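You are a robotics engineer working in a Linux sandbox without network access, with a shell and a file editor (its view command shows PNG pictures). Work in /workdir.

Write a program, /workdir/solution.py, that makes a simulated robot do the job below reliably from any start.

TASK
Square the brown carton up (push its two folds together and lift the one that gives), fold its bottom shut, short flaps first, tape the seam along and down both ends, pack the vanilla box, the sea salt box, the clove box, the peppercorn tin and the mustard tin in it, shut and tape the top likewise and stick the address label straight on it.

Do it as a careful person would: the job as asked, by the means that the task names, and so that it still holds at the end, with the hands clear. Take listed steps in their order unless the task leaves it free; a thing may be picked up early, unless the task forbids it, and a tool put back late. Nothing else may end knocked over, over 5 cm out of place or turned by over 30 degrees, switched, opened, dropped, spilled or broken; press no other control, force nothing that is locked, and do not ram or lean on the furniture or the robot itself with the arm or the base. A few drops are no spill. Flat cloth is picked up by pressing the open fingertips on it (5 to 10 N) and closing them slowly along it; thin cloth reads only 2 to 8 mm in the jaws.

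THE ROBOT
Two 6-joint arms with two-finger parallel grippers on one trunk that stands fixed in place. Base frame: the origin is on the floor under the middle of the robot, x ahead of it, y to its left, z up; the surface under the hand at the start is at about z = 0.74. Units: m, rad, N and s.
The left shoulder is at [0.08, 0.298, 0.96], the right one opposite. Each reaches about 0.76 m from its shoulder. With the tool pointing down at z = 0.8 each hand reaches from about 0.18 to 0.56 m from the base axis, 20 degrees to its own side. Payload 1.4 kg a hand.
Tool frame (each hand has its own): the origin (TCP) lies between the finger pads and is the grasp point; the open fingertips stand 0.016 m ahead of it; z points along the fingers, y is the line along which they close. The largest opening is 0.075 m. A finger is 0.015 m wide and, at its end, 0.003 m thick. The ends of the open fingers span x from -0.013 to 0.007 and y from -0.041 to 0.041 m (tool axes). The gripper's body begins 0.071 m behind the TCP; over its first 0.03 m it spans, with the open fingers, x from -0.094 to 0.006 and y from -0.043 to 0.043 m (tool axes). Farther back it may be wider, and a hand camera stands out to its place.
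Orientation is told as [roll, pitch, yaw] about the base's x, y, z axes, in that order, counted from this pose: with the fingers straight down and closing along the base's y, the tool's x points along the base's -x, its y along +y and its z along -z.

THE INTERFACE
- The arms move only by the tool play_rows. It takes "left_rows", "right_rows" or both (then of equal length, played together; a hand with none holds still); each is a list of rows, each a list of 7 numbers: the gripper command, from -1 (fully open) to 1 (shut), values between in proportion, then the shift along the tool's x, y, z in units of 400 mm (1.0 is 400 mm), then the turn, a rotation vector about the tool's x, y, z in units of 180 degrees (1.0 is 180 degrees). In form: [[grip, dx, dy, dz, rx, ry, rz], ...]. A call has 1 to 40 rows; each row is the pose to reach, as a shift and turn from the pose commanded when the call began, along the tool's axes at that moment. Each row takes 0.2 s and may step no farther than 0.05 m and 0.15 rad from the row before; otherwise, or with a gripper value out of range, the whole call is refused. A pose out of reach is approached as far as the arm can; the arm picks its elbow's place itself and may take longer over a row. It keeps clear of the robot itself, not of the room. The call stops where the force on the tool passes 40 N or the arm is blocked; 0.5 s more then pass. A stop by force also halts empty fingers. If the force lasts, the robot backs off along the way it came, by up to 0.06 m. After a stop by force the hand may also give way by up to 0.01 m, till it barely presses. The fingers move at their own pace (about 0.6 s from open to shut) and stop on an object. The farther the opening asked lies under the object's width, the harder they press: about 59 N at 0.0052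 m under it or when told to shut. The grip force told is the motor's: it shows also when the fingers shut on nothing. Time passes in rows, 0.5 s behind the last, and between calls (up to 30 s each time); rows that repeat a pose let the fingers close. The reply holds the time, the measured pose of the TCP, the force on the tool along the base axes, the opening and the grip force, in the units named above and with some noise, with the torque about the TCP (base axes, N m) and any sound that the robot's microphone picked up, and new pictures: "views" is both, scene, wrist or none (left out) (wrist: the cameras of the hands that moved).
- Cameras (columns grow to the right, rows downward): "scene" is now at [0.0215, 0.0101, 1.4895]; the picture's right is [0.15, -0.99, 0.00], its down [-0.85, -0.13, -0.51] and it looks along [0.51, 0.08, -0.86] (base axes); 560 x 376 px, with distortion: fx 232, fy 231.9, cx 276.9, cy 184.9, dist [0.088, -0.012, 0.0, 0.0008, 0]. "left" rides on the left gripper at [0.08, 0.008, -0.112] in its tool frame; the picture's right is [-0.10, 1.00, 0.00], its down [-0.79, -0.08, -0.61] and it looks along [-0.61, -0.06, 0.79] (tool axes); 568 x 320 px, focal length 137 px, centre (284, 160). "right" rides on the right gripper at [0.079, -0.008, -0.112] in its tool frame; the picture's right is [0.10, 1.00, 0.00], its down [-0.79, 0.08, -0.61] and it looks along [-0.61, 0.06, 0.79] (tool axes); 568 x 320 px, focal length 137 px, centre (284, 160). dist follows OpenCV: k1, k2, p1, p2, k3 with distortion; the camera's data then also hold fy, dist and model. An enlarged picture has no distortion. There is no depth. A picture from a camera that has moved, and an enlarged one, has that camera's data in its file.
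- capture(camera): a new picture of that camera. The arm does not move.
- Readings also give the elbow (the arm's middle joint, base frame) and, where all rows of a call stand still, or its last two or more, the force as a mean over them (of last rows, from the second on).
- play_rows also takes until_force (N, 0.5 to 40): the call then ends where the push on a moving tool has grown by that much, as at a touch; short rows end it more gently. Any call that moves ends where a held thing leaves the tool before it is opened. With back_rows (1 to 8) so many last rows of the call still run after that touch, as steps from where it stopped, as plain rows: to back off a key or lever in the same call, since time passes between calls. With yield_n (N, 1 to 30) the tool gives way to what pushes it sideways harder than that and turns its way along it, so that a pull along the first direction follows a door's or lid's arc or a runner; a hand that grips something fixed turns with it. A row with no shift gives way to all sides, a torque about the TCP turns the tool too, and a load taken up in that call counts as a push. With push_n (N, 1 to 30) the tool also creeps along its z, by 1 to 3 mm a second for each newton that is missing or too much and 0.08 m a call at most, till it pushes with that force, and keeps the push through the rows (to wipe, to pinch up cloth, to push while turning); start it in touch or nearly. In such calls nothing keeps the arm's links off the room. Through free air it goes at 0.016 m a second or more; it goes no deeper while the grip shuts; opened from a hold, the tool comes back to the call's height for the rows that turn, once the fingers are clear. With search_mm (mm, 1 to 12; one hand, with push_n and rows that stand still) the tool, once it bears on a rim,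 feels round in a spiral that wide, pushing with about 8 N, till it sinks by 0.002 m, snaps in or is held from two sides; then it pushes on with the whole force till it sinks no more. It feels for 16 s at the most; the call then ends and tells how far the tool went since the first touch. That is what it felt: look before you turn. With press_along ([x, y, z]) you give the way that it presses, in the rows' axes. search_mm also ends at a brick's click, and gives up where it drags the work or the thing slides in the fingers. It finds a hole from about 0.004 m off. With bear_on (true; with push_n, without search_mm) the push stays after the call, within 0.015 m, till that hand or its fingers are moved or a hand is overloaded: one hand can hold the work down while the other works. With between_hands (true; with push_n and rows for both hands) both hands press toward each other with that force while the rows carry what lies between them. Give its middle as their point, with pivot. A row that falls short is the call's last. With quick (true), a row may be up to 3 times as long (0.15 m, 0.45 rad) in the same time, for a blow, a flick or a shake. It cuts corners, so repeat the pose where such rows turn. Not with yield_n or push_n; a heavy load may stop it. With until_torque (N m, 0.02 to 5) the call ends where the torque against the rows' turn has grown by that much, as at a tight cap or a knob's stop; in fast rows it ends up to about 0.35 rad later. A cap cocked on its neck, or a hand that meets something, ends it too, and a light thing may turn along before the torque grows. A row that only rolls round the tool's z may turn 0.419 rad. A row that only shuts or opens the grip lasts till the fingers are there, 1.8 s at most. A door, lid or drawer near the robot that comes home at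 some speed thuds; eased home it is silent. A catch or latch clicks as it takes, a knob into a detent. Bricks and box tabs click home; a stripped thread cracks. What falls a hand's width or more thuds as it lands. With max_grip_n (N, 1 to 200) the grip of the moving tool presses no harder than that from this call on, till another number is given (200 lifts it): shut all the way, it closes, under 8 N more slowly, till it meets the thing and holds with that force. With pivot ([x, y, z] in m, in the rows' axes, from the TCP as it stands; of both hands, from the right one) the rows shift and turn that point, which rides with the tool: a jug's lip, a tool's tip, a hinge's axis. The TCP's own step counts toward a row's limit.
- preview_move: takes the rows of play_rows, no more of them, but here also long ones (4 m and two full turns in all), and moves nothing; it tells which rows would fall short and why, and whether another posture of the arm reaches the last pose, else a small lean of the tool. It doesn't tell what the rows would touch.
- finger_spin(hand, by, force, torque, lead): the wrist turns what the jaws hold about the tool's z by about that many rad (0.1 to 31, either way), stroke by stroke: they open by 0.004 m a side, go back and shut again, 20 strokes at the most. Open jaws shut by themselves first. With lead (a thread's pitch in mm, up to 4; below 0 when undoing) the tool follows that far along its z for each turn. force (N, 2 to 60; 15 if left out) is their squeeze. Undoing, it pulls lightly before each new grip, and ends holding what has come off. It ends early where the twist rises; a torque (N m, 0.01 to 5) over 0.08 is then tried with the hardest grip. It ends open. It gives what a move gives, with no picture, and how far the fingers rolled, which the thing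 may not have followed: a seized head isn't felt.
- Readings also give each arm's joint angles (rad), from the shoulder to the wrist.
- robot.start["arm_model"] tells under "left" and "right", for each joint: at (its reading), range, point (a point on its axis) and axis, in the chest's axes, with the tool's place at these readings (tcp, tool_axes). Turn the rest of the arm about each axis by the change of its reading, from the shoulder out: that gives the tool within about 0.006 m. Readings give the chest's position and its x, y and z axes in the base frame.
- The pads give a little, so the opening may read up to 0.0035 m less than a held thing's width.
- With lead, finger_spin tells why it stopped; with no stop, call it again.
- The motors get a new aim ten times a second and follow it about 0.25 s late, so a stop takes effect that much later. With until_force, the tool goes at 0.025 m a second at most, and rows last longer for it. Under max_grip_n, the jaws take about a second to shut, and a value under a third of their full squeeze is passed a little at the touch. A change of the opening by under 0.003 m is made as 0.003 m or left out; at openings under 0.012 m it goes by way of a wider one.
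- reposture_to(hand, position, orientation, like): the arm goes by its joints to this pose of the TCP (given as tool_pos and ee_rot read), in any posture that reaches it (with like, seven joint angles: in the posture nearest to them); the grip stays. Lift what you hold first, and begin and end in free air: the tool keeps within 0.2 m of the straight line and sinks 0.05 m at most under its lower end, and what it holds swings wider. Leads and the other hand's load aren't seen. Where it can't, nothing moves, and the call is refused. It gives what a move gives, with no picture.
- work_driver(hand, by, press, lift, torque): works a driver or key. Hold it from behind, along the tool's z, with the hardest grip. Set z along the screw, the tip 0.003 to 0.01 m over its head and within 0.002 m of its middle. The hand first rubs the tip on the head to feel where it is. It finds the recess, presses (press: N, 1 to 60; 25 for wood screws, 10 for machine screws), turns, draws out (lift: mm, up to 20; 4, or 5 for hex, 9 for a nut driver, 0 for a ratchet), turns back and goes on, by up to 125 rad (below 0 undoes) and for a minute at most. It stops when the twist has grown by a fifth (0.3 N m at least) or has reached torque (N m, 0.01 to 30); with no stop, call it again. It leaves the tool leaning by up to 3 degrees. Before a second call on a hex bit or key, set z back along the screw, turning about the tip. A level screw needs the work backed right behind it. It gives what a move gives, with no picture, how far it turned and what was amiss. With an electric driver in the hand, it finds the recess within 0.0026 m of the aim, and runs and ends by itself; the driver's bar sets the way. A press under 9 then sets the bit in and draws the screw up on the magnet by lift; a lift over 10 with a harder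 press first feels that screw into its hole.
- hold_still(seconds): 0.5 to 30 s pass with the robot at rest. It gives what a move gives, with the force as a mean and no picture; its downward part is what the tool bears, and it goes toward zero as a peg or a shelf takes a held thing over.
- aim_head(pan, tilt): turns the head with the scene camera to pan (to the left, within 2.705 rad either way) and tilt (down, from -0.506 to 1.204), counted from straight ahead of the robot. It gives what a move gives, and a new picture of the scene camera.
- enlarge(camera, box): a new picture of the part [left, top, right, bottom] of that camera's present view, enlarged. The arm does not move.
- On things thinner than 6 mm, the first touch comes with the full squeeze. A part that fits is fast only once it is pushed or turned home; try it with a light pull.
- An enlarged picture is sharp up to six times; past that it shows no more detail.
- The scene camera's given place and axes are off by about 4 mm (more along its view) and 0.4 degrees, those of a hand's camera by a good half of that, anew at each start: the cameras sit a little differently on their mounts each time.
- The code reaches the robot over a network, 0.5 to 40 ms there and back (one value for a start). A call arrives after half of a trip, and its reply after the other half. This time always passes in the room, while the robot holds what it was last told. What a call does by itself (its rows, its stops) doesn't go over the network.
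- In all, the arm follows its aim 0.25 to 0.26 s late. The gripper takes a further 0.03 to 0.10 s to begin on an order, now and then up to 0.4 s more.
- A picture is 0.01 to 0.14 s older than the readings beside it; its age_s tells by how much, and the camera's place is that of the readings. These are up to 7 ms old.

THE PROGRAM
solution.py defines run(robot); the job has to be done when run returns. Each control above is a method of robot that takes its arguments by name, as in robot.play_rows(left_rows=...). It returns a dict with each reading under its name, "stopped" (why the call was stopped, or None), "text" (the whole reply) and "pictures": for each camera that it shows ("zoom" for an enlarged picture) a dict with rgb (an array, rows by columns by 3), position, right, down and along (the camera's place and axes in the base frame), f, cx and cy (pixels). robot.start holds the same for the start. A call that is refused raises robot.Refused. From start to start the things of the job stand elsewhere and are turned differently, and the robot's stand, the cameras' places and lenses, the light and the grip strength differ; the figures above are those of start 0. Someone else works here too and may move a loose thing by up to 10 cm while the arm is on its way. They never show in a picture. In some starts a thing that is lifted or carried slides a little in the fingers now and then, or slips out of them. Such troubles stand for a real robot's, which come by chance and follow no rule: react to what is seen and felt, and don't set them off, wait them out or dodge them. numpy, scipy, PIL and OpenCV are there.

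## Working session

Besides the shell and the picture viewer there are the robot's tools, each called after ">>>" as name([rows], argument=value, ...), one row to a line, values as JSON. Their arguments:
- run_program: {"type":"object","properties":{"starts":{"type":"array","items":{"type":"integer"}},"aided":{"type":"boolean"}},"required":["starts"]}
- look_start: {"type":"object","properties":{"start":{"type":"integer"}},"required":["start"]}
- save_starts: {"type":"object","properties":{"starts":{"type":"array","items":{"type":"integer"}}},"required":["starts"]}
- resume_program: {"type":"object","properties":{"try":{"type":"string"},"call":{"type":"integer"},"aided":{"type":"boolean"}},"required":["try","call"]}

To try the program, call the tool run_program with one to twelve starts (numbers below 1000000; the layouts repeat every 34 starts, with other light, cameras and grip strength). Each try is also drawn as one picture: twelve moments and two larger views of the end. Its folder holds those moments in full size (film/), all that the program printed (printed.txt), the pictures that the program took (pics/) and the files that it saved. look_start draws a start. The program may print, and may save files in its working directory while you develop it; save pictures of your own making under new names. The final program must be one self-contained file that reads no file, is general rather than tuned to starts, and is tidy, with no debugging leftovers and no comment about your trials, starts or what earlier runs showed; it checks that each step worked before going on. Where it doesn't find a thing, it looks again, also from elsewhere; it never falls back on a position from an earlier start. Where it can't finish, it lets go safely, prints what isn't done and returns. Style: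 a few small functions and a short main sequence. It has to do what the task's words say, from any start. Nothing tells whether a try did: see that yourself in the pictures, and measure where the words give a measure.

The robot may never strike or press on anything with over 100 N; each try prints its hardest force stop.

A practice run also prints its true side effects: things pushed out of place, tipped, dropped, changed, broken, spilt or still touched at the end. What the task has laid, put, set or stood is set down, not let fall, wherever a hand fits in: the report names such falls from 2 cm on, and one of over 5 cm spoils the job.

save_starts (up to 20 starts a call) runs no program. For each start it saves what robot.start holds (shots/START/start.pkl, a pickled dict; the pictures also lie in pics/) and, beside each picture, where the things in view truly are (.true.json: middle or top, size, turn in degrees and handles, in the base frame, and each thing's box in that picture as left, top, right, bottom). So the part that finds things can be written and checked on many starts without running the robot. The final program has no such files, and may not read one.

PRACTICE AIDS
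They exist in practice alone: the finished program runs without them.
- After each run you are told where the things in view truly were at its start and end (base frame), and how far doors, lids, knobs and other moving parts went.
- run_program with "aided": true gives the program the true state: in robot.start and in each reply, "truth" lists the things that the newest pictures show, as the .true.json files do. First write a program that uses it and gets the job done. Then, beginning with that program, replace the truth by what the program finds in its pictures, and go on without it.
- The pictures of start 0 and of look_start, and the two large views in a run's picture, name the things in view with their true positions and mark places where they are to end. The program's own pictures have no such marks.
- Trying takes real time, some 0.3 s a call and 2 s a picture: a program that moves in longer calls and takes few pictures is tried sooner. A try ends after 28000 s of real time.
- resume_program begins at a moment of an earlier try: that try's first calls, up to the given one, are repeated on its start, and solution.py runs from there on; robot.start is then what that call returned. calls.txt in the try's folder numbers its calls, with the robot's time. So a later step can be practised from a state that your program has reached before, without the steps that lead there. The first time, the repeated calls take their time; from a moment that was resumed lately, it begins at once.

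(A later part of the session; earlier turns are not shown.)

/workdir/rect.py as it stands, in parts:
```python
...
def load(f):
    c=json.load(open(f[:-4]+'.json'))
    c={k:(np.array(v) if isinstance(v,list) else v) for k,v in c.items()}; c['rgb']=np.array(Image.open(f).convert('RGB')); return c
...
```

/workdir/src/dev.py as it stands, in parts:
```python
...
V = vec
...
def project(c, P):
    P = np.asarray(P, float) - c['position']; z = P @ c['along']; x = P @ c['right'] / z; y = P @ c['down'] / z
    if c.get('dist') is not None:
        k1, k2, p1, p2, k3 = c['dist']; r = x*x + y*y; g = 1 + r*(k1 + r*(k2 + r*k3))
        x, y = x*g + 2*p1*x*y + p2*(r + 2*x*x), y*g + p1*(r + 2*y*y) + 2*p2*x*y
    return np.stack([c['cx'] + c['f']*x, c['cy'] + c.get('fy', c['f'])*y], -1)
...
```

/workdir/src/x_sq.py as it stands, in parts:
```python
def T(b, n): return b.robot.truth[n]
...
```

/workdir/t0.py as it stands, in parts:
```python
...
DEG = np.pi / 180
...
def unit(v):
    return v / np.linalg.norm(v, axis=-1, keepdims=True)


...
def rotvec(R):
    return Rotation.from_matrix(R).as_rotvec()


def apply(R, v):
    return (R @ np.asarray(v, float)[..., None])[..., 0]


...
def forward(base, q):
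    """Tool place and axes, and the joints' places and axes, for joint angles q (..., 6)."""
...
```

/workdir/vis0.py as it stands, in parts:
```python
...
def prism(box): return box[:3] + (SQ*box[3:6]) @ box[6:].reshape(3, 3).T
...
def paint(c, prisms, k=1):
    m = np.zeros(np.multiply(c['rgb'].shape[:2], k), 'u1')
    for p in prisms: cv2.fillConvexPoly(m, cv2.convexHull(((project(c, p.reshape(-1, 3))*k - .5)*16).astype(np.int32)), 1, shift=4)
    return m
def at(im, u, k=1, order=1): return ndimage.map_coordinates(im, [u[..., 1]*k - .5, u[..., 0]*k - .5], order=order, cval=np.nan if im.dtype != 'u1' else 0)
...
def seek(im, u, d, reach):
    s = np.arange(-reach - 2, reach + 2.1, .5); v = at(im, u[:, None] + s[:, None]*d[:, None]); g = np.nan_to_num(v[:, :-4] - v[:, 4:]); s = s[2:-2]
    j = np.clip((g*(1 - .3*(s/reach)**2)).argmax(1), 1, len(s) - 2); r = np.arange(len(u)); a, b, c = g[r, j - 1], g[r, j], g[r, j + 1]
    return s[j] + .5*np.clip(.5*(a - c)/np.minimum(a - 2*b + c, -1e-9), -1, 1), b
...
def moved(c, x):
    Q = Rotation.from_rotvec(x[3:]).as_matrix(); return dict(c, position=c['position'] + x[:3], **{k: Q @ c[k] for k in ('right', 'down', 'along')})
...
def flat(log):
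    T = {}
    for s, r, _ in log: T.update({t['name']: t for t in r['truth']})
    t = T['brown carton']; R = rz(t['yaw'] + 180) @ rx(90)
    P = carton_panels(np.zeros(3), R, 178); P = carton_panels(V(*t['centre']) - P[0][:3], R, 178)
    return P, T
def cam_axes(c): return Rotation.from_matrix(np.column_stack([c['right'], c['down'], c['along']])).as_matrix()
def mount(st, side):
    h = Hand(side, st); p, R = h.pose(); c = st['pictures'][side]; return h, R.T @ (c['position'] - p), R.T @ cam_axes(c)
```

```bash
cd /workdir; cat > t.py <<'EOF'
from vis0 import *
res=pickle.load(open('cal_fit.pkl','rb'))
def grav(base,q,masses):
    p,R,pl,ax=forward(base,q)
    # point masses: upper arm, forearm, wrist, hand
    pts=[(pl[1]+pl[2])/2,(pl[2]+pl[3])/2,pl[4],p+R@V(-.044,0,-.11), p+R@V(.08,0,-.112)]
    dep=[2,3,5,6,6]
    tau=np.zeros(6)
    for m,x,d in zip(masses,pts,dep):
        for j in range(d): tau[j]+=ax[j]@np.cross(x-pl[j],-9.81*m*Z)
    return tau
M=(1.4,1.,.6,.7,.05)
for run,out in res.items():
  st=pickle.load(open('shots/%s/start.pkl'%run[9:],'rb'))
  for side in ('left','right'):
    h,mp,mR=mount(st,side); O=[o for o in out if o[0]==side]
    def cam(q,x,model):
        tau=grav(h.base,q,M); dq=x[:6].copy()
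        if 'c' in model: dq=dq+x[12:18]*tau
        if 's' in model: dq=dq+x[18:24]*np.tanh(tau/V(1,.5,.5,.05,.05,.02))
        if 'g' in model: dq=dq+x[24:30]*q
        p,R=forward(h.base,q+dq)[:2]
        if 'b' in model:
            Q=Rotation.from_rotvec(x[33:36]).as_matrix(); p=h.base+x[30:33]+Q@(p-h.base); R=Q@R
        return p+R@(mp+x[6:9]),R@Rotation.from_rotvec(x[9:12]).as_matrix()@mR
    def resid(x,model,prior=True):
        r=[]
        for _,q,cmd,c,xx,(P,u,d) in O:
            p,R=cam(q,x,model); cc=dict(c,position=p,right=R[:,0],down=R[:,1],along=R[:,2])
            r.append(((project(cc,P)-u)*d).sum(1))
        if not prior: return r
        return np.concatenate(r+[x[6:9]/.002*3,x[9:12]/.004*3,x[:6]*10,x[12:]*10])
    for model in ('','c','s','cs','csg','csb','csgb'):
        s=least_squares(resid,np.zeros(36),args=(model,),loss='cauchy',f_scale=.5,x_scale=.01); x=s.x
        r=resid(x,model,False)
        print(run[4:],side[0],model.ljust(4),'med %.2f rms %.2f'%(np.median(np.abs(np.concatenate(r))),np.sqrt(np.mean(np.minimum(np.concatenate(r)**2,9)))),'off',(x[:6]/DEG).round(1),'m',(x[6:9]*1e3).round(0),(x[9:12]/DEG).round(1))
        if model in('cs','csgb'): print('      c',(x[12:18]/DEG).round(2),'s',(x[18:24]/DEG).round(2),'g',(x[24:30]*100).round(1),'b',(x[30:33]*1e3).round(0),(x[33:]/DEG).round(1))
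EOF
time python t.py
```

```text
start30 l      med 0.49 rms 0.87 off [-0.1  0.9  0.   0.1 -1.9 -1.6] m [-0.  0. -4.] [ 0.2  0.2 -0.8]
start30 l c    med 0.40 rms 0.81 off [-0.1  0.9 -0.9  0.5 -2.  -1.8] m [ 2.  0. -0.] [ 0.2 -0.1 -0.6]
start30 l s    med 0.42 rms 0.82 off [-0.   0.3  0.2 -0.2 -1.9 -2.3] m [ 0.  2. -2.] [ 0.3  0.1 -0. ]
start30 l cs   med 0.40 rms 0.79 off [-0.1  0.3 -0.5  0.4 -2.  -2.4] m [1. 2. 0.] [ 0.2 -0.  -0. ]
      c [  0.    -0.     0.16   0.45  -1.13 -25.64] s [ 0.    0.33 -0.54  0.03  0.11  0.73] g [0. 0. 0. 0. 0. 0.] b [0. 0. 0.] [0. 0. 0.]
start30 l csg  med 0.37 rms 0.75 off [-0.4  1.2  0.7 -1.7 -2.  -2.3] m [ 0.  0. -3.] [ 0.   0.1 -0. ]
start30 l csb  med 0.38 rms 0.75 off [-0.1 -0.8 -0.1  0.7 -1.7 -2.4] m [ 1.  1. -4.] [ 0.1 -0.  -0. ]
start30 l csgb med 0.35 rms 0.72 off [ 0.1  0.4  1.8 -3.  -1.8 -2.3] m [ 0.  0. -3.] [ 0.   0.3 -0. ]
      c [  0.    -0.4    0.03   1.2   -0.01 -31.82] s [-0.    0.43  4.52  0.02  0.16  0.89] g [ 1.   3.4 -2.2  0.5  0.5  0.1] b [ 7. -5.  1.] [-0.3 -0.4  0.1]
start30 r      med 0.95 rms 1.51 off [-0.2 -1.   2.3 -1.4  0.1 -0.2] m [ 3.  1. -1.] [ 0.4  0.  -0. ]
start30 r c    med 0.47 rms 1.01 off [ 0.2  2.  -0.5  1.4  0.9  0.1] m [6. 1. 2.] [ 0.4 -0.9 -0. ]
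start30 r s    med 0.60 rms 1.18 off [-0.1 12.6 -0.3  1.1  0.6 -0. ] m [ 5. -1.  0.] [-0.  -0.4  0. ]
start30 r cs   med 0.48 rms 0.99 off [ 0.1  7.1 -0.2  1.6  0.8  0. ] m [6. 1. 2.] [ 0.4 -0.9 -0. ]
      c [-0.   -0.17 -0.18  0.37 -1.92 15.72] s [ 0.   -5.11 -0.21  0.09 -0.12 -0.27] g [0. 0. 0. 0. 0. 0.] b [0. 0. 0.] [0. 0. 0.]
start30 r csg  med 0.37 rms 0.84 off [ 0.4  1.8 -2.2  1.7  0.5 -0. ] m [ 7. -1. -2.] [ 0.1 -0.9  0. ]
start30 r csb  med 0.31 rms 0.78 off [0.3 3.5 0.4 1.7 0.5 0.5] m [ 5. -0. -5.] [-0.  -0.5  0. ]
start30 r csgb med 0.28 rms 0.74 off [ 0.4  0.  -0.5  1.6  0.4  0.4] m [ 5. -1. -4.] [-0.  -0.6  0. ]
      c [  0.     0.31  -0.13   0.53  -1.51 -12.6 ] s [-0.    0.06 -0.5   0.12  0.1   0.72] g [-0.8 -3.   0.8  0.7 -1.7 -0.1] b [ 8. -0. -3.] [-0.  -1.2  0.4]
start5 l      med 0.81 rms 1.43 off [-0.9  0.   1.1 -2.7 -1.8 -4.7] m [ 3. -0. -6.] [-0.9 -0.7  3. ]
start5 l c    med 0.65 rms 1.27 off [-1.1 -1.2  0.6 -4.  -2.4 -2.9] m [  7.  -0. -10.] [-0.1 -1.   1.1]
start5 l s    med 0.68 rms 1.43 off [-0.7  0.4  0.1 -2.5 -1.7 -1.9] m [12. -7. -5.] [-1.  -1.9  0. ]
start5 l cs   med 0.52 rms 1.28 off [-0.8 -1.   0.7 -3.9 -1.9 -4.6] m [ 6. -0. -7.] [-0.7 -0.7  2.5]
      c [  0.     0.16   0.14  -0.51   0.28 -48.61] s [ 0.   -0.98  0.73  0.6   0.02  1.96] g [0. 0. 0. 0. 0. 0.] b [0. 0. 0.] [0. 0. 0.]
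start5 l csg  med 0.38 rms 1.00 off [-0.6  0.3  5.9 -7.2 -2.3 -2.2] m [ 3. -3. -4.] [-0.4 -0.4  0. ]
start5 l csb  med 0.32 rms 0.89 off [-0.3 -0.5 -0.6 -2.2 -2.2 -2. ] m [ 0.  1. -8.] [ 0. -0. -0.]
start5 l csgb med 0.32 rms 0.88 off [-0.3  0.1  0.1 -3.2 -2.2 -2. ] m [ 1.  0. -7.] [ 0.  -0.2 -0. ]
      c [ -0.    -0.16   0.21   0.25  -1.76 -10.89] s [ 0.    0.14  0.11 -0.04  0.05  0.39] g [ 0.1  1.9 -0.6  0.3 -0.1  0.1] b [-12.  -0. -14.] [-0.1 -0.7 -0.3]
start5 r      med 0.64 rms 1.14 off [-0.9 -0.1  0.6  0.7 -0.9 -0.7] m [-9.  1.  4.] [-0.1  0.2 -0. ]
start5 r c    med 0.37 rms 0.99 off [-0.7 -2.1  1.9  0.5 -0.6  1.4] m [-8.  0. 11.] [ 0.3  0.  -1.5]
start5 r s    med 0.45 rms 1.11 off [-0.5  0.2  0.2  0.2 -0.3 -0.2] m [-9.  1.  1.] [-0.3  0.1 -0. ]
start5 r cs   med 0.35 rms 0.96 off [-0.6 -0.8  2.   0.2 -0.5  0.7] m [-8.  0.  8.] [ 0.  0. -1.]
      c [-0.    0.14 -0.67  1.32 -0.15 49.3 ] s [-0.   -0.81  1.97  0.16  0.11 -1.81] g [0. 0. 0. 0. 0. 0.] b [0. 0. 0.] [0. 0. 0.]
start5 r csg  med 0.31 rms 0.80 off [-0.1  1.7  0.2  0.3 -0.5 -0.3] m [-5.  0.  0.] [-0.2 -0.  -0. ]
start5 r csb  med 0.25 rms 0.67 off [-0.   0.1  1.   0.8 -0.9  0.4] m [-6.  2.  6.] [ 0.2  0.  -0. ]
start5 r csgb med 0.24 rms 0.62 off [-0.   1.9  1.  -0.7 -0.8  0.1] m [-5.  1.  3.] [-0.1 -0.1 -0. ]
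      c [ 0.   -0.34 -0.14  1.    0.57 24.65] s [-0.    1.91  1.    0.06  0.44 -0.83] g [-1.   3.6 -0.5  0.6  1.1  0.1] b [4. 0. 6.] [-0.3 -1.6 -0. ]
real	7m15.215s
user	7m40.278s
sys	0m1.182s
```

```bash
cd /workdir; cat > t.py <<'EOF'
from vis0 import *
res=pickle.load(open('cal_fit.pkl','rb'))
sets=[]
for run,out in res.items():
  st=pickle.load(open('shots/%s/start.pkl'%run[9:],'rb')); print(st['chest position'] if 'chest position' in st else [k for k in st])
  for side in ('left','right'):
    h,mp,mR=mount(st,side); O=[o for o in out if o[0]==side]; D=[]
    for _,q,cmd,c,x,(P,u,d) in O:
        f=lambda x:((project(moved(c,x),P)-u)*d).sum(1); r=f(x); J=np.array([(f(x+1e-5*e)-r)/1e-5 for e in np.eye(6)]).T
        w=1/(1+(r/.4)**2); cov=np.linalg.inv(J.T@(J*w[:,None]))*.3**2*10
        m=moved(c,x); D.append((q,cmd,m['position'],cam_axes(m),cov,np.median(np.abs(r))))
    sets.append((run,side,h.base,mp,mR,[np.array(a) for a in zip(*D)]))
    print(run,side,np.sqrt(np.median([np.diag(d[4]) for d in D],0))*V(1e3,1e3,1e3,57,57,57),np.array([d[5] for d in D]).round(2))
pickle.dump(sets,open('cal_sets.pkl','wb'))
print(st['arm_model']['left'])
EOF
time python t.py
```

```text
[-0.0, 0.0, 0.96]
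049_start30 left [2.1296 2.5355 1.6717 0.3817 0.3895 0.1281] [0.14 0.17 0.39 0.11 0.26 0.39 0.18 0.2  0.27 0.18 0.19 0.25 0.15 0.19 0.16 0.16]
049_start30 right [2.0031 1.4893 2.2788 0.286  0.3937 0.1618] [0.15 0.18 0.13 0.47 0.16 0.16 0.18 0.35 0.18 0.1  0.18 0.15 0.14 0.16 0.17 0.2 ]
[-0.0002, 0.0001, 0.9601]
049_start5 left [1.7109 2.1282 2.2438 0.3712 0.3042 0.1394] [0.19 0.27 0.17 0.45 0.2  0.41 0.16 0.35 0.17 0.14 0.15 0.11 0.18 0.32 0.32 0.19]
049_start5 right [1.7916 1.6577 2.6165 0.4021 0.2983 0.1522] [0.13 0.09 0.12 0.15 0.18 0.61 0.19 0.1  0.19 0.17 0.14 0.18 0.21 0.13 0.09 0.14]
{'at': [-0.85591, 0.39916, 0.0, 1.43588, 1.29608, 1.5797, -0.85224], 'range': [[-2.58309, 3.01942], [-1.53589, 2.05949], [0.0, 0.0], [0.03491, 3.05433], [-1.53589, 1.53589], [0.03491, 3.10669], [-2.05949, 2.05949]], 'point': [[0.06, 0.3, -0.0409], [0.0731, 0.3151, 0.0], [0.0731, 0.3151, 0.0], [0.1404, 0.3926, 0.2432], [0.3057, 0.583, 0.2372], [0.3321, 0.6134, 0.1636], [0.3062, 0.5841, 0.1279]], 'axis': [[0.0, 0.0, -1.0], [-0.7552, 0.6555, 0.0], [0.0, 0.0, 0.0], [-0.7552, 0.6555, 0.0], [-0.7552, 0.6555, 0.0], [0.6555, 0.7551, 0.0105], [-0.0002, -0.0138, 0.9999]], 'slides': [False, False, False, False, False, False, False], 'tcp': [0.2622, 0.5857, -0.0031], 'tool_axes': [[-1.0, -0.0038, -0.0002], [-0.0038, 0.9999, 0.0138], [0.0002, 0.0138, -0.9999]]}
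real	0m1.394s
user	0m0.641s
sys	0m0.227s
```

```bash
cd /workdir; cat > t.py <<'EOF'
from vis0 import *
sets=pickle.load(open('cal_sets.pkl','rb'))
def grav(base,q,masses=(1.4,1.,.6,.7)):
    p,R,pl,ax=forward(base,q)
    pts=[(pl[:,1]+pl[:,2])/2,(pl[:,2]+pl[:,3])/2,pl[:,4],p+R@V(-.04,0,-.11)]
    tau=np.zeros_like(q)
    for m,x,d in zip(masses,pts,[2,3,5,6]):
        tau[:,:d]+=(ax*np.cross(x[:,None]-pl,-9.81*m*Z)).sum(-1)[:,:d]
    return tau
RV=lambda v:Rotation.from_rotvec(v).as_matrix()
names=dict(off=(6,2*DEG),mt=(3,.0025),mr=(3,.25*DEG),c=(6,V(1e-6,.2,.3,2,2,1e-6)*DEG),s=(6,V(1e-6,1e-6,1e-6,.5,.5,.5)*DEG),bt=(3,.004),br=(3,.7*DEG),g=(6,.02),sin=(12,.5*DEG),h=(6,V(.3,.3,.3,.3,.3,.3)*DEG))
def unpack(x,model):
    o={};i=0
    for k,(n,s) in names.items():
        if k in model: o[k]=x[i:i+n]*s;i+=n
        else: o[k]=np.zeros(n)
    return o
def pred(S,x,model):
    run,side,base,mp,mR,(q,cmd,cp,cR,cov,med)=S; o=unpack(x,model); tau=grav(base,q)
    dq=o['off']+o['c']*tau+o['s']*np.tanh(tau/.05)+o['g']*(q-q.mean(0))+o['sin'][:6]*np.sin(2*q)+o['sin'][6:]*np.cos(2*q)+o['h']*np.tanh((cmd-q)/.003)
    p,R=forward(base,q+dq)[:2]; Q=RV(o['br']); p=base+o['bt']+(p-base)@Q.T; R=Q@R
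    c=p+R@(mp+o['mt']); e=np.hstack([cp-c,rotvec(cR@np.swapaxes(R@RV(o['mr'])@mR,1,2))])
    return e,e[:,:3]+np.cross(e[:,3:],p-c)
def fit(S,model,idx):
    cov=S[5][4]+np.diag([.0007**2]*3+[(.1*DEG)**2]*3); W=np.linalg.inv(np.linalg.cholesky(cov))
    n=sum(names[k][0] for k in model)
    r=least_squares(lambda x:np.concatenate([apply(W,pred(S,x,model)[0])[idx].ravel(),x]),np.zeros(n),loss='soft_l1',f_scale=2)
    return r.x,r.cost
B=('off','mt','mr')
for model in [B,B+('c',),B+('s',),B+('br','bt'),B+('g',),B+('sin',),B+('h',),B+('c','br','bt'),B+('c','s','br','bt'),B+('c','h','br','bt'),B+('c','sin','br','bt')]:
    line='+'.join(model[3:]).ljust(16)
    for S in sets:
        n=len(S[5][0]); x,cost=fit(S,model,np.arange(n)); E=[]
        for k in range(2):
            tr_=np.arange(n)%2==k; y,_=fit(S,model,tr_); E.append(np.linalg.norm(pred(S,y,model)[1][~tr_],axis=1))
        E=np.concatenate(E); line+=' | %5.0f %.1f %.1f'%(cost,np.median(E)*1e3,np.percentile(E,85)*1e3)
    print(line)
model=B+('c','br','bt')
for S in sets:
    x,_=fit(S,model,np.arange(len(S[5][0]))); o=unpack(x,model); print(S[:2],{k:(o[k]*(1e3 if k[-1]=='t' else 1/DEG)).round(2) for k in model})
    e,t=pred(S,x,model); print(np.hstack([t*1e3,e[:,3:]/DEG,S[5][5][:,None]]).round(1).T)
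EOF
time python t.py
```

```text
                 |    78 2.9 5.2 |   174 4.3 6.6 |   278 8.5 14.2 |   130 4.0 7.2
c                |    76 3.4 5.9 |   128 4.1 5.4 |   215 9.7 13.2 |   107 3.9 7.6
s                |    74 2.9 5.6 |   150 4.2 5.9 |   272 9.0 15.6 |   111 4.0 7.5
br+bt            |    75 3.3 5.8 |    99 2.6 3.8 |   117 6.5 12.0 |    60 2.1 5.6
g                |    73 3.2 5.6 |   120 3.7 5.2 |   166 7.5 10.9 |   104 4.3 7.8
sin              |    66 3.0 5.2 |   108 3.7 6.0 |   157 7.1 9.9 |    97 3.9 8.6
h                |    72 3.2 5.1 |   143 4.0 6.5 |   263 9.2 15.3 |   122 4.7 7.2
c+br+bt          |    71 3.6 6.1 |    94 2.9 3.6 |   112 6.5 11.8 |    55 2.0 5.6
c+s+br+bt        |    69 3.5 5.9 |    88 2.9 5.4 |   110 6.6 11.9 |    49 2.1 5.6
c+h+br+bt        |    66 3.6 5.8 |    82 2.5 4.1 |   110 6.7 10.9 |    48 2.0 4.6
c+sin+br+bt      |    56 3.2 5.1 |    79 2.8 4.4 |   105 5.8 11.8 |    50 2.1 5.5
('049_start30', 'left') {'off': array([-0.2 , -1.09,  1.09, -0.11, -1.79, -2.51]), 'mt': array([ 0.5 , -0.99, -2.96]), 'mr': array([-0.17,  0.12, -0.01]), 'c': array([ 0.  ,  0.07,  0.02,  0.36, -0.23,  0.  ]), 'br': array([ 0.08, -0.25, -0.02]), 'bt': array([ 2.88, -0.74, -5.83])}
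[[ -4.1   2.6  -5.8   1.3   1.6  -6.6   1.3   0.2  -1.1  -0.9  -1.2   0.3   1.2  -0.3   3.6  -2.1]
 [ -0.2  -4.6   0.    1.2  -0.7  -1.3   1.1  -1.5   0.2  -0.1   1.7  -0.3  -2.   -1.5  -3.9   0.5]
 [  0.4   0.2  -3.1   1.    0.8 -10.4   0.9   0.9   1.4  -3.4   0.7  -0.7   1.4  -1.4   0.1  -0.5]
 [  0.2   0.5  -0.6  -0.3   0.2  -0.5  -0.2   0.3   0.2  -0.3  -0.2  -0.    0.4  -0.1   0.5   0. ]
 [ -0.2   0.6  -0.9  -0.1   0.2  -2.4   0.4   0.3  -0.2  -0.5  -0.3  -0.5   0.3  -0.    0.6  -0.3]
 [  0.2  -0.2   0.5  -0.1  -0.1   0.9  -0.1  -0.2  -0.2  -0.2   0.1   0.1  -0.1   0.3   0.1  -0.1]
 [  0.1   0.2   0.4   0.1   0.3   0.4   0.2   0.2   0.3   0.2   0.2   0.3   0.2   0.2   0.2   0.2]]
('049_start30', 'right') {'off': array([0.54, 1.  , 0.48, 1.12, 0.5 , 0.3 ]), 'mt': array([ 3.84, -0.06, -3.07]), 'mr': array([ 0.08, -0.41,  0.  ]), 'c': array([ 0.  ,  0.01, -0.01,  0.46,  1.5 ,  0.  ]), 'br': array([ 0.26, -1.01,  0.07]), 'bt': array([ 8.85, -1.41, -0.5 ])}
[[ 0.4 -1.6  3.  -6.5 -0.3  0.5 -0.9 -8.6 -0.9  1.7  1.3 -0.5  1.5  0.7 -0.4  0.1]
 [-1.3  0.9  0.8  2.8 -0.7 -3.5  1.5  5.5  0.5  1.1  0.2 -1.7  0.9 -0.9  0.6 -1. ]
 [-1.4 -1.6  2.5  0.3  0.5 -2.  -0.7  7.  -0.9  1.3 -0.6 -1.8  1.1 -2.1 -1.5 -3.1]
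 [ 0.3  0.2  0.2 -0.7 -0.2  0.4 -0.3 -1.7  0.2 -0.4  0.2  0.3 -0.3  0.2  0.3  0.8]
 [-0.1 -0.3  0.8 -0.9 -0.1  0.1 -0.2  0.2 -0.3  0.2  0.1 -0.2 -0.2 -0.2 -0.2 -0.2]
 [-0.2 -0.2 -0.1  0.5 -0.  -0.3 -0.2  0.4  0.   0.   0.1 -0.5  0.   0.5 -0.1 -0.3]
 [ 0.1  0.2  0.1  0.5  0.2  0.2  0.2  0.4  0.2  0.1  0.2  0.1  0.1  0.2  0.2  0.2]]
('049_start5', 'left') {'off': array([-0.5 ,  0.37, -0.88, -3.5 , -2.19, -1.89]), 'mt': array([ 3.04,  0.72, -5.11]), 'mr': array([ 0.07, -0.31, -0.04]), 'c': array([-0.  ,  0.04,  0.2 , -0.  , -1.13, -0.  ]), 'br': array([-0.11, -0.7 , -0.06]), 'bt': array([-14.85,   2.76,  -6.03])}
[[  0.8  -3.    0.    2.3   2.4  -3.6   0.9   1.2   2.3  -1.7  -1.    2.5  -0.7   2.6  -4.7   1.3]
 [ -1.8   2.2  -6.    5.9 -17.6   0.4   2.    6.1  -6.1  -5.   -0.8  -5.4  -3.4   5.    1.1  -1.4]
 [  0.   -0.9   0.3  -3.3   8.3  -0.    0.2   0.2   2.8   0.2   1.    2.9  -1.4   3.2  -1.2   0. ]
 [  0.2  -0.2   1.1  -1.2   3.3   0.1  -0.3  -0.6   1.5   0.9   0.    1.    0.7  -0.5  -0.1   0.3]
 [  0.1  -0.5  -0.    0.3   0.7  -0.7   0.2   0.6   0.3  -0.2   0.    0.7  -0.4   0.8  -0.7   0.1]
 [ -0.1  -0.1   0.2  -0.8  -0.5  -0.8   0.1   0.3   0.1   0.3   0.    0.2   0.    0.2   0.1  -0.2]
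 [  0.2   0.3   0.2   0.4   0.2   0.4   0.2   0.4   0.2   0.1   0.1   0.1   0.2   0.3   0.3   0.2]]
('049_start5', 'right') {'off': array([-0.17,  1.34,  0.52,  0.68, -0.76,  0.2 ]), 'mt': array([-4.48,  0.59,  1.49]), 'mr': array([-0.11, -0.23, -0.  ]), 'c': array([0.  , 0.04, 0.09, 0.3 , 1.17, 0.  ]), 'br': array([-0.1 , -1.96, -0.02]), 'bt': array([ 6.65,  1.79, -0.21])}
[[  1.6   0.7   1.1  -0.9   1.3  -3.   -0.1  -0.2  -1.4   0.4   0.1  -0.1   1.1  -0.3   0.2   1.6]
 [  0.    0.3   0.2  -0.8   5.3   4.1  -4.8   1.1   0.1   0.1   1.   -0.7   2.4   0.5  -0.2  -0.3]
 [  1.2   0.8   0.6   1.2   3.3 -12.6  -2.1  -1.6  -0.1  -0.5  -0.5  -3.1   3.4   0.    1.1   0.9]
 [ -0.4   0.   -0.3   0.   -1.3  -2.5   1.    0.2  -0.    0.1   0.1   0.4  -0.8   0.2  -0.   -0.3]
 [  0.2   0.1   0.3   0.1   0.1  -1.4  -0.2  -0.1  -0.4  -0.   -0.1  -0.2   0.7  -0.1   0.1   0.2]
 [ -0.   -0.1  -0.1   0.1   0.4  -0.3   0.    0.    0.1   0.1   0.1  -0.4   0.3  -0.   -0.1  -0. ]
 [  0.1   0.1   0.1   0.1   0.2   0.6   0.2   0.1   0.2   0.2   0.1   0.2   0.2   0.1   0.1   0.1]]
real	0m26.925s
user	0m25.855s
sys	0m0.096s
```

```bash
cd /workdir; cat > t2.py <<'EOF'
from vis0 import *
res=pickle.load(open('cal_fit.pkl','rb'))
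ims=[]
for run,k in (('049_start5',4),('049_start5',3),('049_start5',21),('049_start30',5),('049_start30',23),('049_start5',2)):
    side,q,cmd,c,x,(P,u,d)=res[run][k]; im=cv2.resize(c['rgb'],None,fx=2,fy=2,interpolation=cv2.INTER_CUBIC)
    v=project(moved(c,x),P)
    for a,b in zip(u,v): im[int(a[1]*2),int(a[0]*2)]=(0,255,0); im[int(b[1]*2),int(b[0]*2)]=(0,0,255)
    m=(u.mean(0)*2).astype(int); x0=int(np.clip(m[0]-250,0,1136-500)); y0=int(np.clip(m[1]-200,0,240)); ims.append(im[y0:y0+400,x0:x0+500])
Image.fromarray(np.vstack([np.hstack(ims[:3]),np.hstack(ims[3:])])).save('pics/a.png')
EOF
python t2.py
```

```text
(no output)
```

View /workdir/pics/a.png

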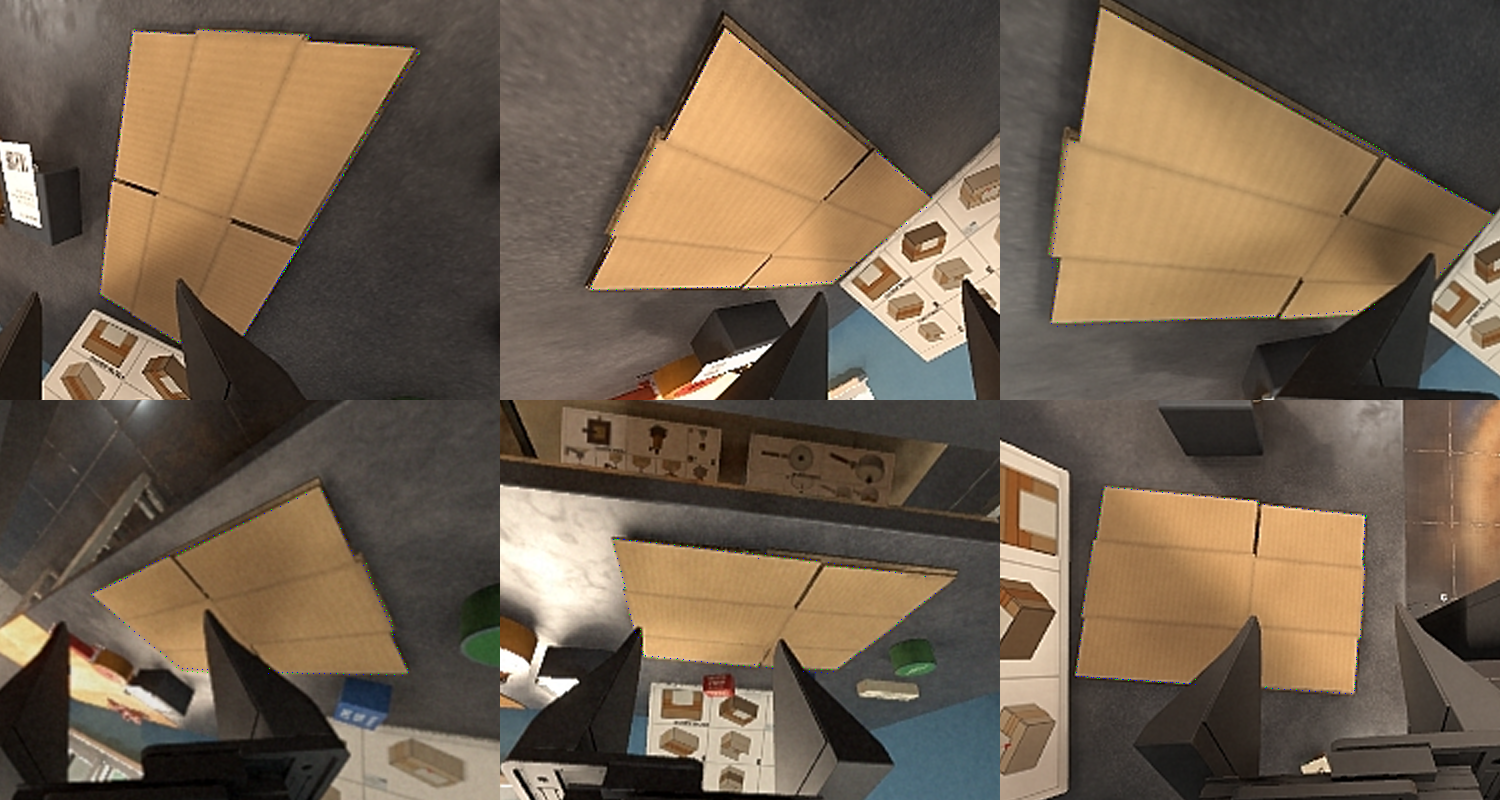

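```bash
cd /workdir; cat > t2.py <<'EOF'
from vis0 import *
res=pickle.load(open('cal_fit.pkl','rb')); sets=[]
def tops(P):
    P=sorted(P,key=lambda b:-b[2])[:6]; out=[]
    for b in P:
        c=prism(b).reshape(-1,3); c=c[np.argsort(-c[:,2])[:4]]; m=c.mean(0); c=c[np.argsort(np.arctan2(*(c-m).T[1::-1]))]; out.append(np.array([c,c]))
    return out
def rim2(c,faces,step=3):
    E=np.concatenate([np.stack([f[0],np.roll(f[0],1,0)],1) for f in faces]); U=project(c,E); n=np.maximum((np.linalg.norm(U[:,1]-U[:,0],axis=1)/step).astype(int),1)
    i=np.repeat(np.arange(len(E)),n); t=np.concatenate([(np.arange(k)+.5)/k for k in n])[:,None]
    P=E[i,0]*(1-t)+E[i,1]*t; u=project(c,P); d=unit(U[i,1]-U[i,0]+1e-9)[:,::-1]*V(1,-1)
    m=paint(c,faces,4); a,b=at(m,u+.4*d,4,0),at(m,u-.4*d,4,0); keep=a!=b; d[a>b]*=-1; keep&=at(m,u+3*d,4,0)==0
    return P[keep],u[keep],d[keep]
def fitcam2(c,faces,im,x):
    for reach in (8,4,2,2):
        P,u,d=rim2(moved(c,x),faces); s,g=seek(im,u,d,reach); ok=g>.5*np.percentile(g,70); P,d,u=P[ok],d[ok],(u+s[:,None]*d)[ok]
        f=lambda x:np.concatenate([((project(moved(c,x),P)-u)*d).sum(1),x[:3]/.02*reach/8])
        r=least_squares(f,x,loss='cauchy',f_scale=reach/6,x_scale=.01); x=r.x
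    return x,(P,u,d)
for run,out in res.items():
  C,F,log=pickle.load(open('runs/%s/cal.pkl'%run,'rb')); P,T=flat(log); faces=tops(P)
  if run[-1]=='5': print(np.array(faces)[:,0].round(4)[:,:,2])
  st=pickle.load(open('shots/%s/start.pkl'%run[9:],'rb'))
  for side in ('left','right'):
    h,mp,mR=mount(st,side); O=[o for o in out if o[0]==side]; D=[]
    for _,q,cmd,c,x,_ in O:
        im=c['rgb'].astype(np.float32); im=im[...,0]-im[...,2]*.5
        x,(Pt,u,d)=fitcam2(c,faces,im,x)
        f=lambda x:((project(moved(c,x),Pt)-u)*d).sum(1); r=f(x); J=np.array([(f(x+1e-5*e)-r)/1e-5 for e in np.eye(6)]).T
        w=1/(1+(r/.4)**2); cov=np.linalg.inv(J.T@(J*w[:,None]))*.3**2*10
        m=moved(c,x); D.append((q,cmd,m['position'],cam_axes(m),cov,np.median(np.abs(r))))
    sets.append((run,side,h.base,mp,mR,[np.array(a) for a in zip(*D)]))
    print(run,side,np.array([d[5] for d in D]).round(2))
pickle.dump(sets,open('cal_sets.pkl','wb'))
EOF
time python t2.py; time python t.py
```

```text
049_start30 left [0.08 0.08 0.16 0.11 0.09 0.13 0.09 0.08 0.14 0.12 0.07 0.07 0.05 0.07 0.07 0.11]
049_start30 right [0.18 0.21 0.16 0.18 0.14 0.11 0.09 0.15 0.14 0.07 0.16 0.18 0.18 0.13 0.26 0.17]
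[[0.7525 0.7525 0.7525 0.7525]
 [0.7525 0.7525 0.7525 0.7525]
 [0.7525 0.7525 0.7525 0.7525]
 [0.7524 0.7489 0.7489 0.7524]
 [0.7525 0.749  0.749  0.7525]
 [0.7524 0.7489 0.7489 0.7524]]
049_start5 left [0.19 0.07 0.09 0.35 0.19 0.11 0.14 0.11 0.16 0.13 0.13 0.09 0.12 0.13 0.07 0.18]
049_start5 right [0.09 0.09 0.07 0.14 0.13 0.05 0.13 0.11 0.17 0.19 0.19 0.2  0.33 0.14 0.12 0.15]
                 |   181 10.7 15.2 |   180 6.0 15.6 |   353 18.9 23.7 |   183 11.7 16.0
c                |   178 11.3 15.5 |   118 6.7 13.4 |   270 18.2 23.3 |   169 11.0 16.9
s                |   179 11.0 15.2 |   146 6.0 14.0 |   317 19.3 23.0 |   176 11.1 16.4
br+bt            |   138 11.5 15.4 |    85 5.2 10.1 |   145 8.9 14.6 |   118 10.2 13.1
g                |   176 11.8 15.6 |    95 6.8 11.2 |   202 15.2 22.1 |   168 11.8 17.0
sin              |   159 11.2 18.6 |    86 6.6 11.8 |   181 13.7 20.9 |   149 9.3 18.0
h                |   163 10.6 16.4 |   140 7.4 14.2 |   333 19.5 24.4 |   169 11.6 16.1
c+br+bt          |   134 11.5 16.5 |    75 5.3 10.5 |   128 8.4 12.9 |   112 10.7 13.8
c+s+br+bt        |   133 11.6 17.0 |    74 5.4 10.1 |   124 7.8 12.7 |   108 10.9 13.7
c+h+br+bt        |   123 10.9 15.2 |    65 5.8 11.2 |   122 8.6 12.6 |   100 9.5 12.4
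c+sin+br+bt      |   121 11.6 17.5 |    61 5.4 11.5 |   111 7.8 13.6 |   104 10.2 13.4
('049_start30', 'left') {'off': array([-0.72, -1.39,  1.92,  0.8 , -1.74, -2.74]), 'mt': array([1.52, 1.18, 1.92]), 'mr': array([ 0.09, -0.12, -0.06]), 'c': array([ 0.  ,  0.04, -0.23,  0.7 , -0.31,  0.  ]), 'br': array([-1.22, -0.12, -0.09]), 'bt': array([ 10.18,   7.03, -19.37])}
[[ -5.9  -0.   22.3  -0.9  -5.2  12.8   1.2  -1.4  -4.3  -0.7  -9.6  -2.1   1.8  -0.9   1.2  -4.9]
 [ -5.1  -6.9 -66.    3.4  -6.3   1.7  -4.7   1.7  -6.4   4.6   2.6  -1.7  -8.6   9.2  -4.9  -5.5]
 [  2.5   3.6 -57.9   5.8   6.8  -2.4   3.5  16.9   6.6   2.7  -1.1 -11.4   8.4  -1.4   2.9   1.6]
 [  0.9   1.2  -5.9   0.2   1.4  -0.6   1.3   1.9   1.6  -0.2  -0.2  -1.7   1.6  -1.1   0.9   0.9]
 [ -0.4   0.1   1.2   0.5  -0.6   1.3   0.3   1.2  -0.4  -0.2  -0.6  -0.7   0.4  -0.1   0.2  -0.7]
 [  0.7  -0.2  -2.2  -0.1   0.4  -0.9  -0.1   0.1   0.2  -0.2   1.1   0.3  -0.1   0.3   0.1   0.4]
 [  0.1   0.1   0.2   0.1   0.1   0.1   0.1   0.1   0.1   0.1   0.1   0.1   0.1   0.1   0.1   0.1]]
('049_start30', 'right') {'off': array([0.52, 0.31, 0.61, 1.32, 0.46, 0.25]), 'mt': array([ 2.61, -0.67, -1.3 ]), 'mr': array([-0.08, -0.27,  0.01]), 'c': array([-0.  ,  0.04, -0.05,  0.88,  1.87, -0.  ]), 'br': array([ 0.49, -0.31,  0.06]), 'bt': array([10.64, -2.33,  4.42])}
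[[  0.9  -2.    0.2   6.5  -1.3  14.2  -2.9  -0.2  -1.8   0.6   9.7   3.1   4.5  -1.3  -1.6  -0.7]
 [ -4.3   1.5   0.1   1.6   7.9  -0.1   2.9  -0.    0.3   2.7   1.4  -3.3   2.   -3.7   1.4   0.1]
 [ -6.   -2.7  -1.  -14.9   4.5   9.9  -3.1  -0.4   3.5  -3.    3.3   2.6   5.5   4.3  -1.8  -5.1]
 [  1.9   0.1   0.1  -0.5  -1.6  -0.3  -0.6  -0.5   0.   -0.9  -0.3   0.4  -0.6   0.5   0.    0.7]
 [ -0.1  -0.6  -0.2  -1.8   0.5   3.2  -1.   -0.1   0.3  -0.4   2.4   1.    0.9   0.7  -0.5  -0.5]
 [ -0.    0.    0.1  -0.2  -0.7  -0.4  -0.2  -0.1   0.2  -0.2   0.1   0.1  -0.    1.    0.   -0.4]
 [  0.2   0.2   0.2   0.2   0.1   0.1   0.1   0.1   0.1   0.1   0.2   0.2   0.2   0.1   0.3   0.2]]
('049_start5', 'left') {'off': array([-0.69,  1.07, -0.89, -2.83, -2.32, -2.52]), 'mt': array([ 1.26, -0.33,  7.12]), 'mr': array([ 0.03, -0.03, -0.02]), 'c': array([-0.  ,  0.02, -0.04,  1.19,  2.1 ,  0.  ]), 'br': array([ 0.31, -2.51, -0.08]), 'bt': array([-25.79,   1.66, -10.04])}
[[ -3.7   2.2   5.   22.5  -8.1  26.4  -3.    5.2  -9.4  -2.2   3.3   7.8   0.2 -10.6   1.5  -3. ]
 [  6.2  -0.1   1.6  10.7  -5.   -3.6   1.4   0.7  -4.1  -2.7   2.3  -0.6   3.5  -2.1  -0.3   7.3]
 [  0.1   2.1   1.7  -8.4   3.2  -8.4  -2.3   3.6  -1.   -1.8   0.8   1.   -4.2   4.    1.8  -0.7]
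 [ -0.5   0.3  -0.3  -3.8   1.1  -1.6  -0.    0.2   0.7   0.1  -0.3   0.1  -0.4   0.7   0.2  -0.5]
 [ -0.3   0.4   0.5   3.3  -1.    3.1  -0.2   1.   -1.4  -0.3   0.6   1.3  -0.5  -0.6   0.3  -0.4]
 [ -1.1   0.    0.2  -1.9   0.4  -1.6  -0.1  -0.3   1.    0.3  -0.4   0.1  -0.4   0.3   0.1  -1.2]
 [  0.2   0.1   0.1   0.3   0.2   0.1   0.1   0.1   0.2   0.1   0.1   0.1   0.1   0.1   0.1   0.2]]
('049_start5', 'right') {'off': array([-0.87,  0.81,  0.32,  1.23, -0.95, -0.11]), 'mt': array([-2.93, -1.59,  3.76]), 'mr': array([-0.3 , -0.59,  0.04]), 'c': array([0.  , 0.08, 0.08, 0.36, 1.22, 0.  ]), 'br': array([-0.45, -2.81, -0.11]), 'bt': array([-1.07,  9.48, -8.94])}
[[  8.5   3.    4.5 -10.7   5.9 -11.9   5.7 -10.8  -5.   -5.   -6.4  -6.1  -0.    4.    3.4  -6.7]
 [ -3.4  -0.5  -0.2   2.2  -0.9 -10.8  -1.6   5.1   2.6   5.6   4.5   2.6   4.6   1.3  -1.1   4.3]
 [  2.1   0.3   0.3   6.7   2.1  11.1   2.   -3.9  -0.    0.1   0.4  -3.8   9.6   1.6   0.    3.5]
 [  0.2   0.1  -0.1  -0.6  -0.    2.2   0.2  -0.7   0.4  -0.4  -0.6  -0.1  -1.6   0.1   0.2  -1.1]
 [  0.9   0.5   0.4   0.7   0.7  -0.2   0.6  -1.7  -0.4  -0.5  -0.6  -0.6   1.4   0.7   0.5  -0.5]
 [  0.3   0.2   0.1  -0.3   0.7   1.5   0.   -0.6  -1.4  -0.9  -0.5  -0.7   0.6   0.3   0.2  -0.7]
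 [  0.1   0.1   0.1   0.1   0.1   0.1   0.1   0.1   0.2   0.2   0.2   0.2   0.3   0.1   0.1   0.1]]
real	0m1.845s
user	0m1.630s
sys	0m0.128s

real	0m25.240s
user	0m24.528s
sys	0m0.052s
```

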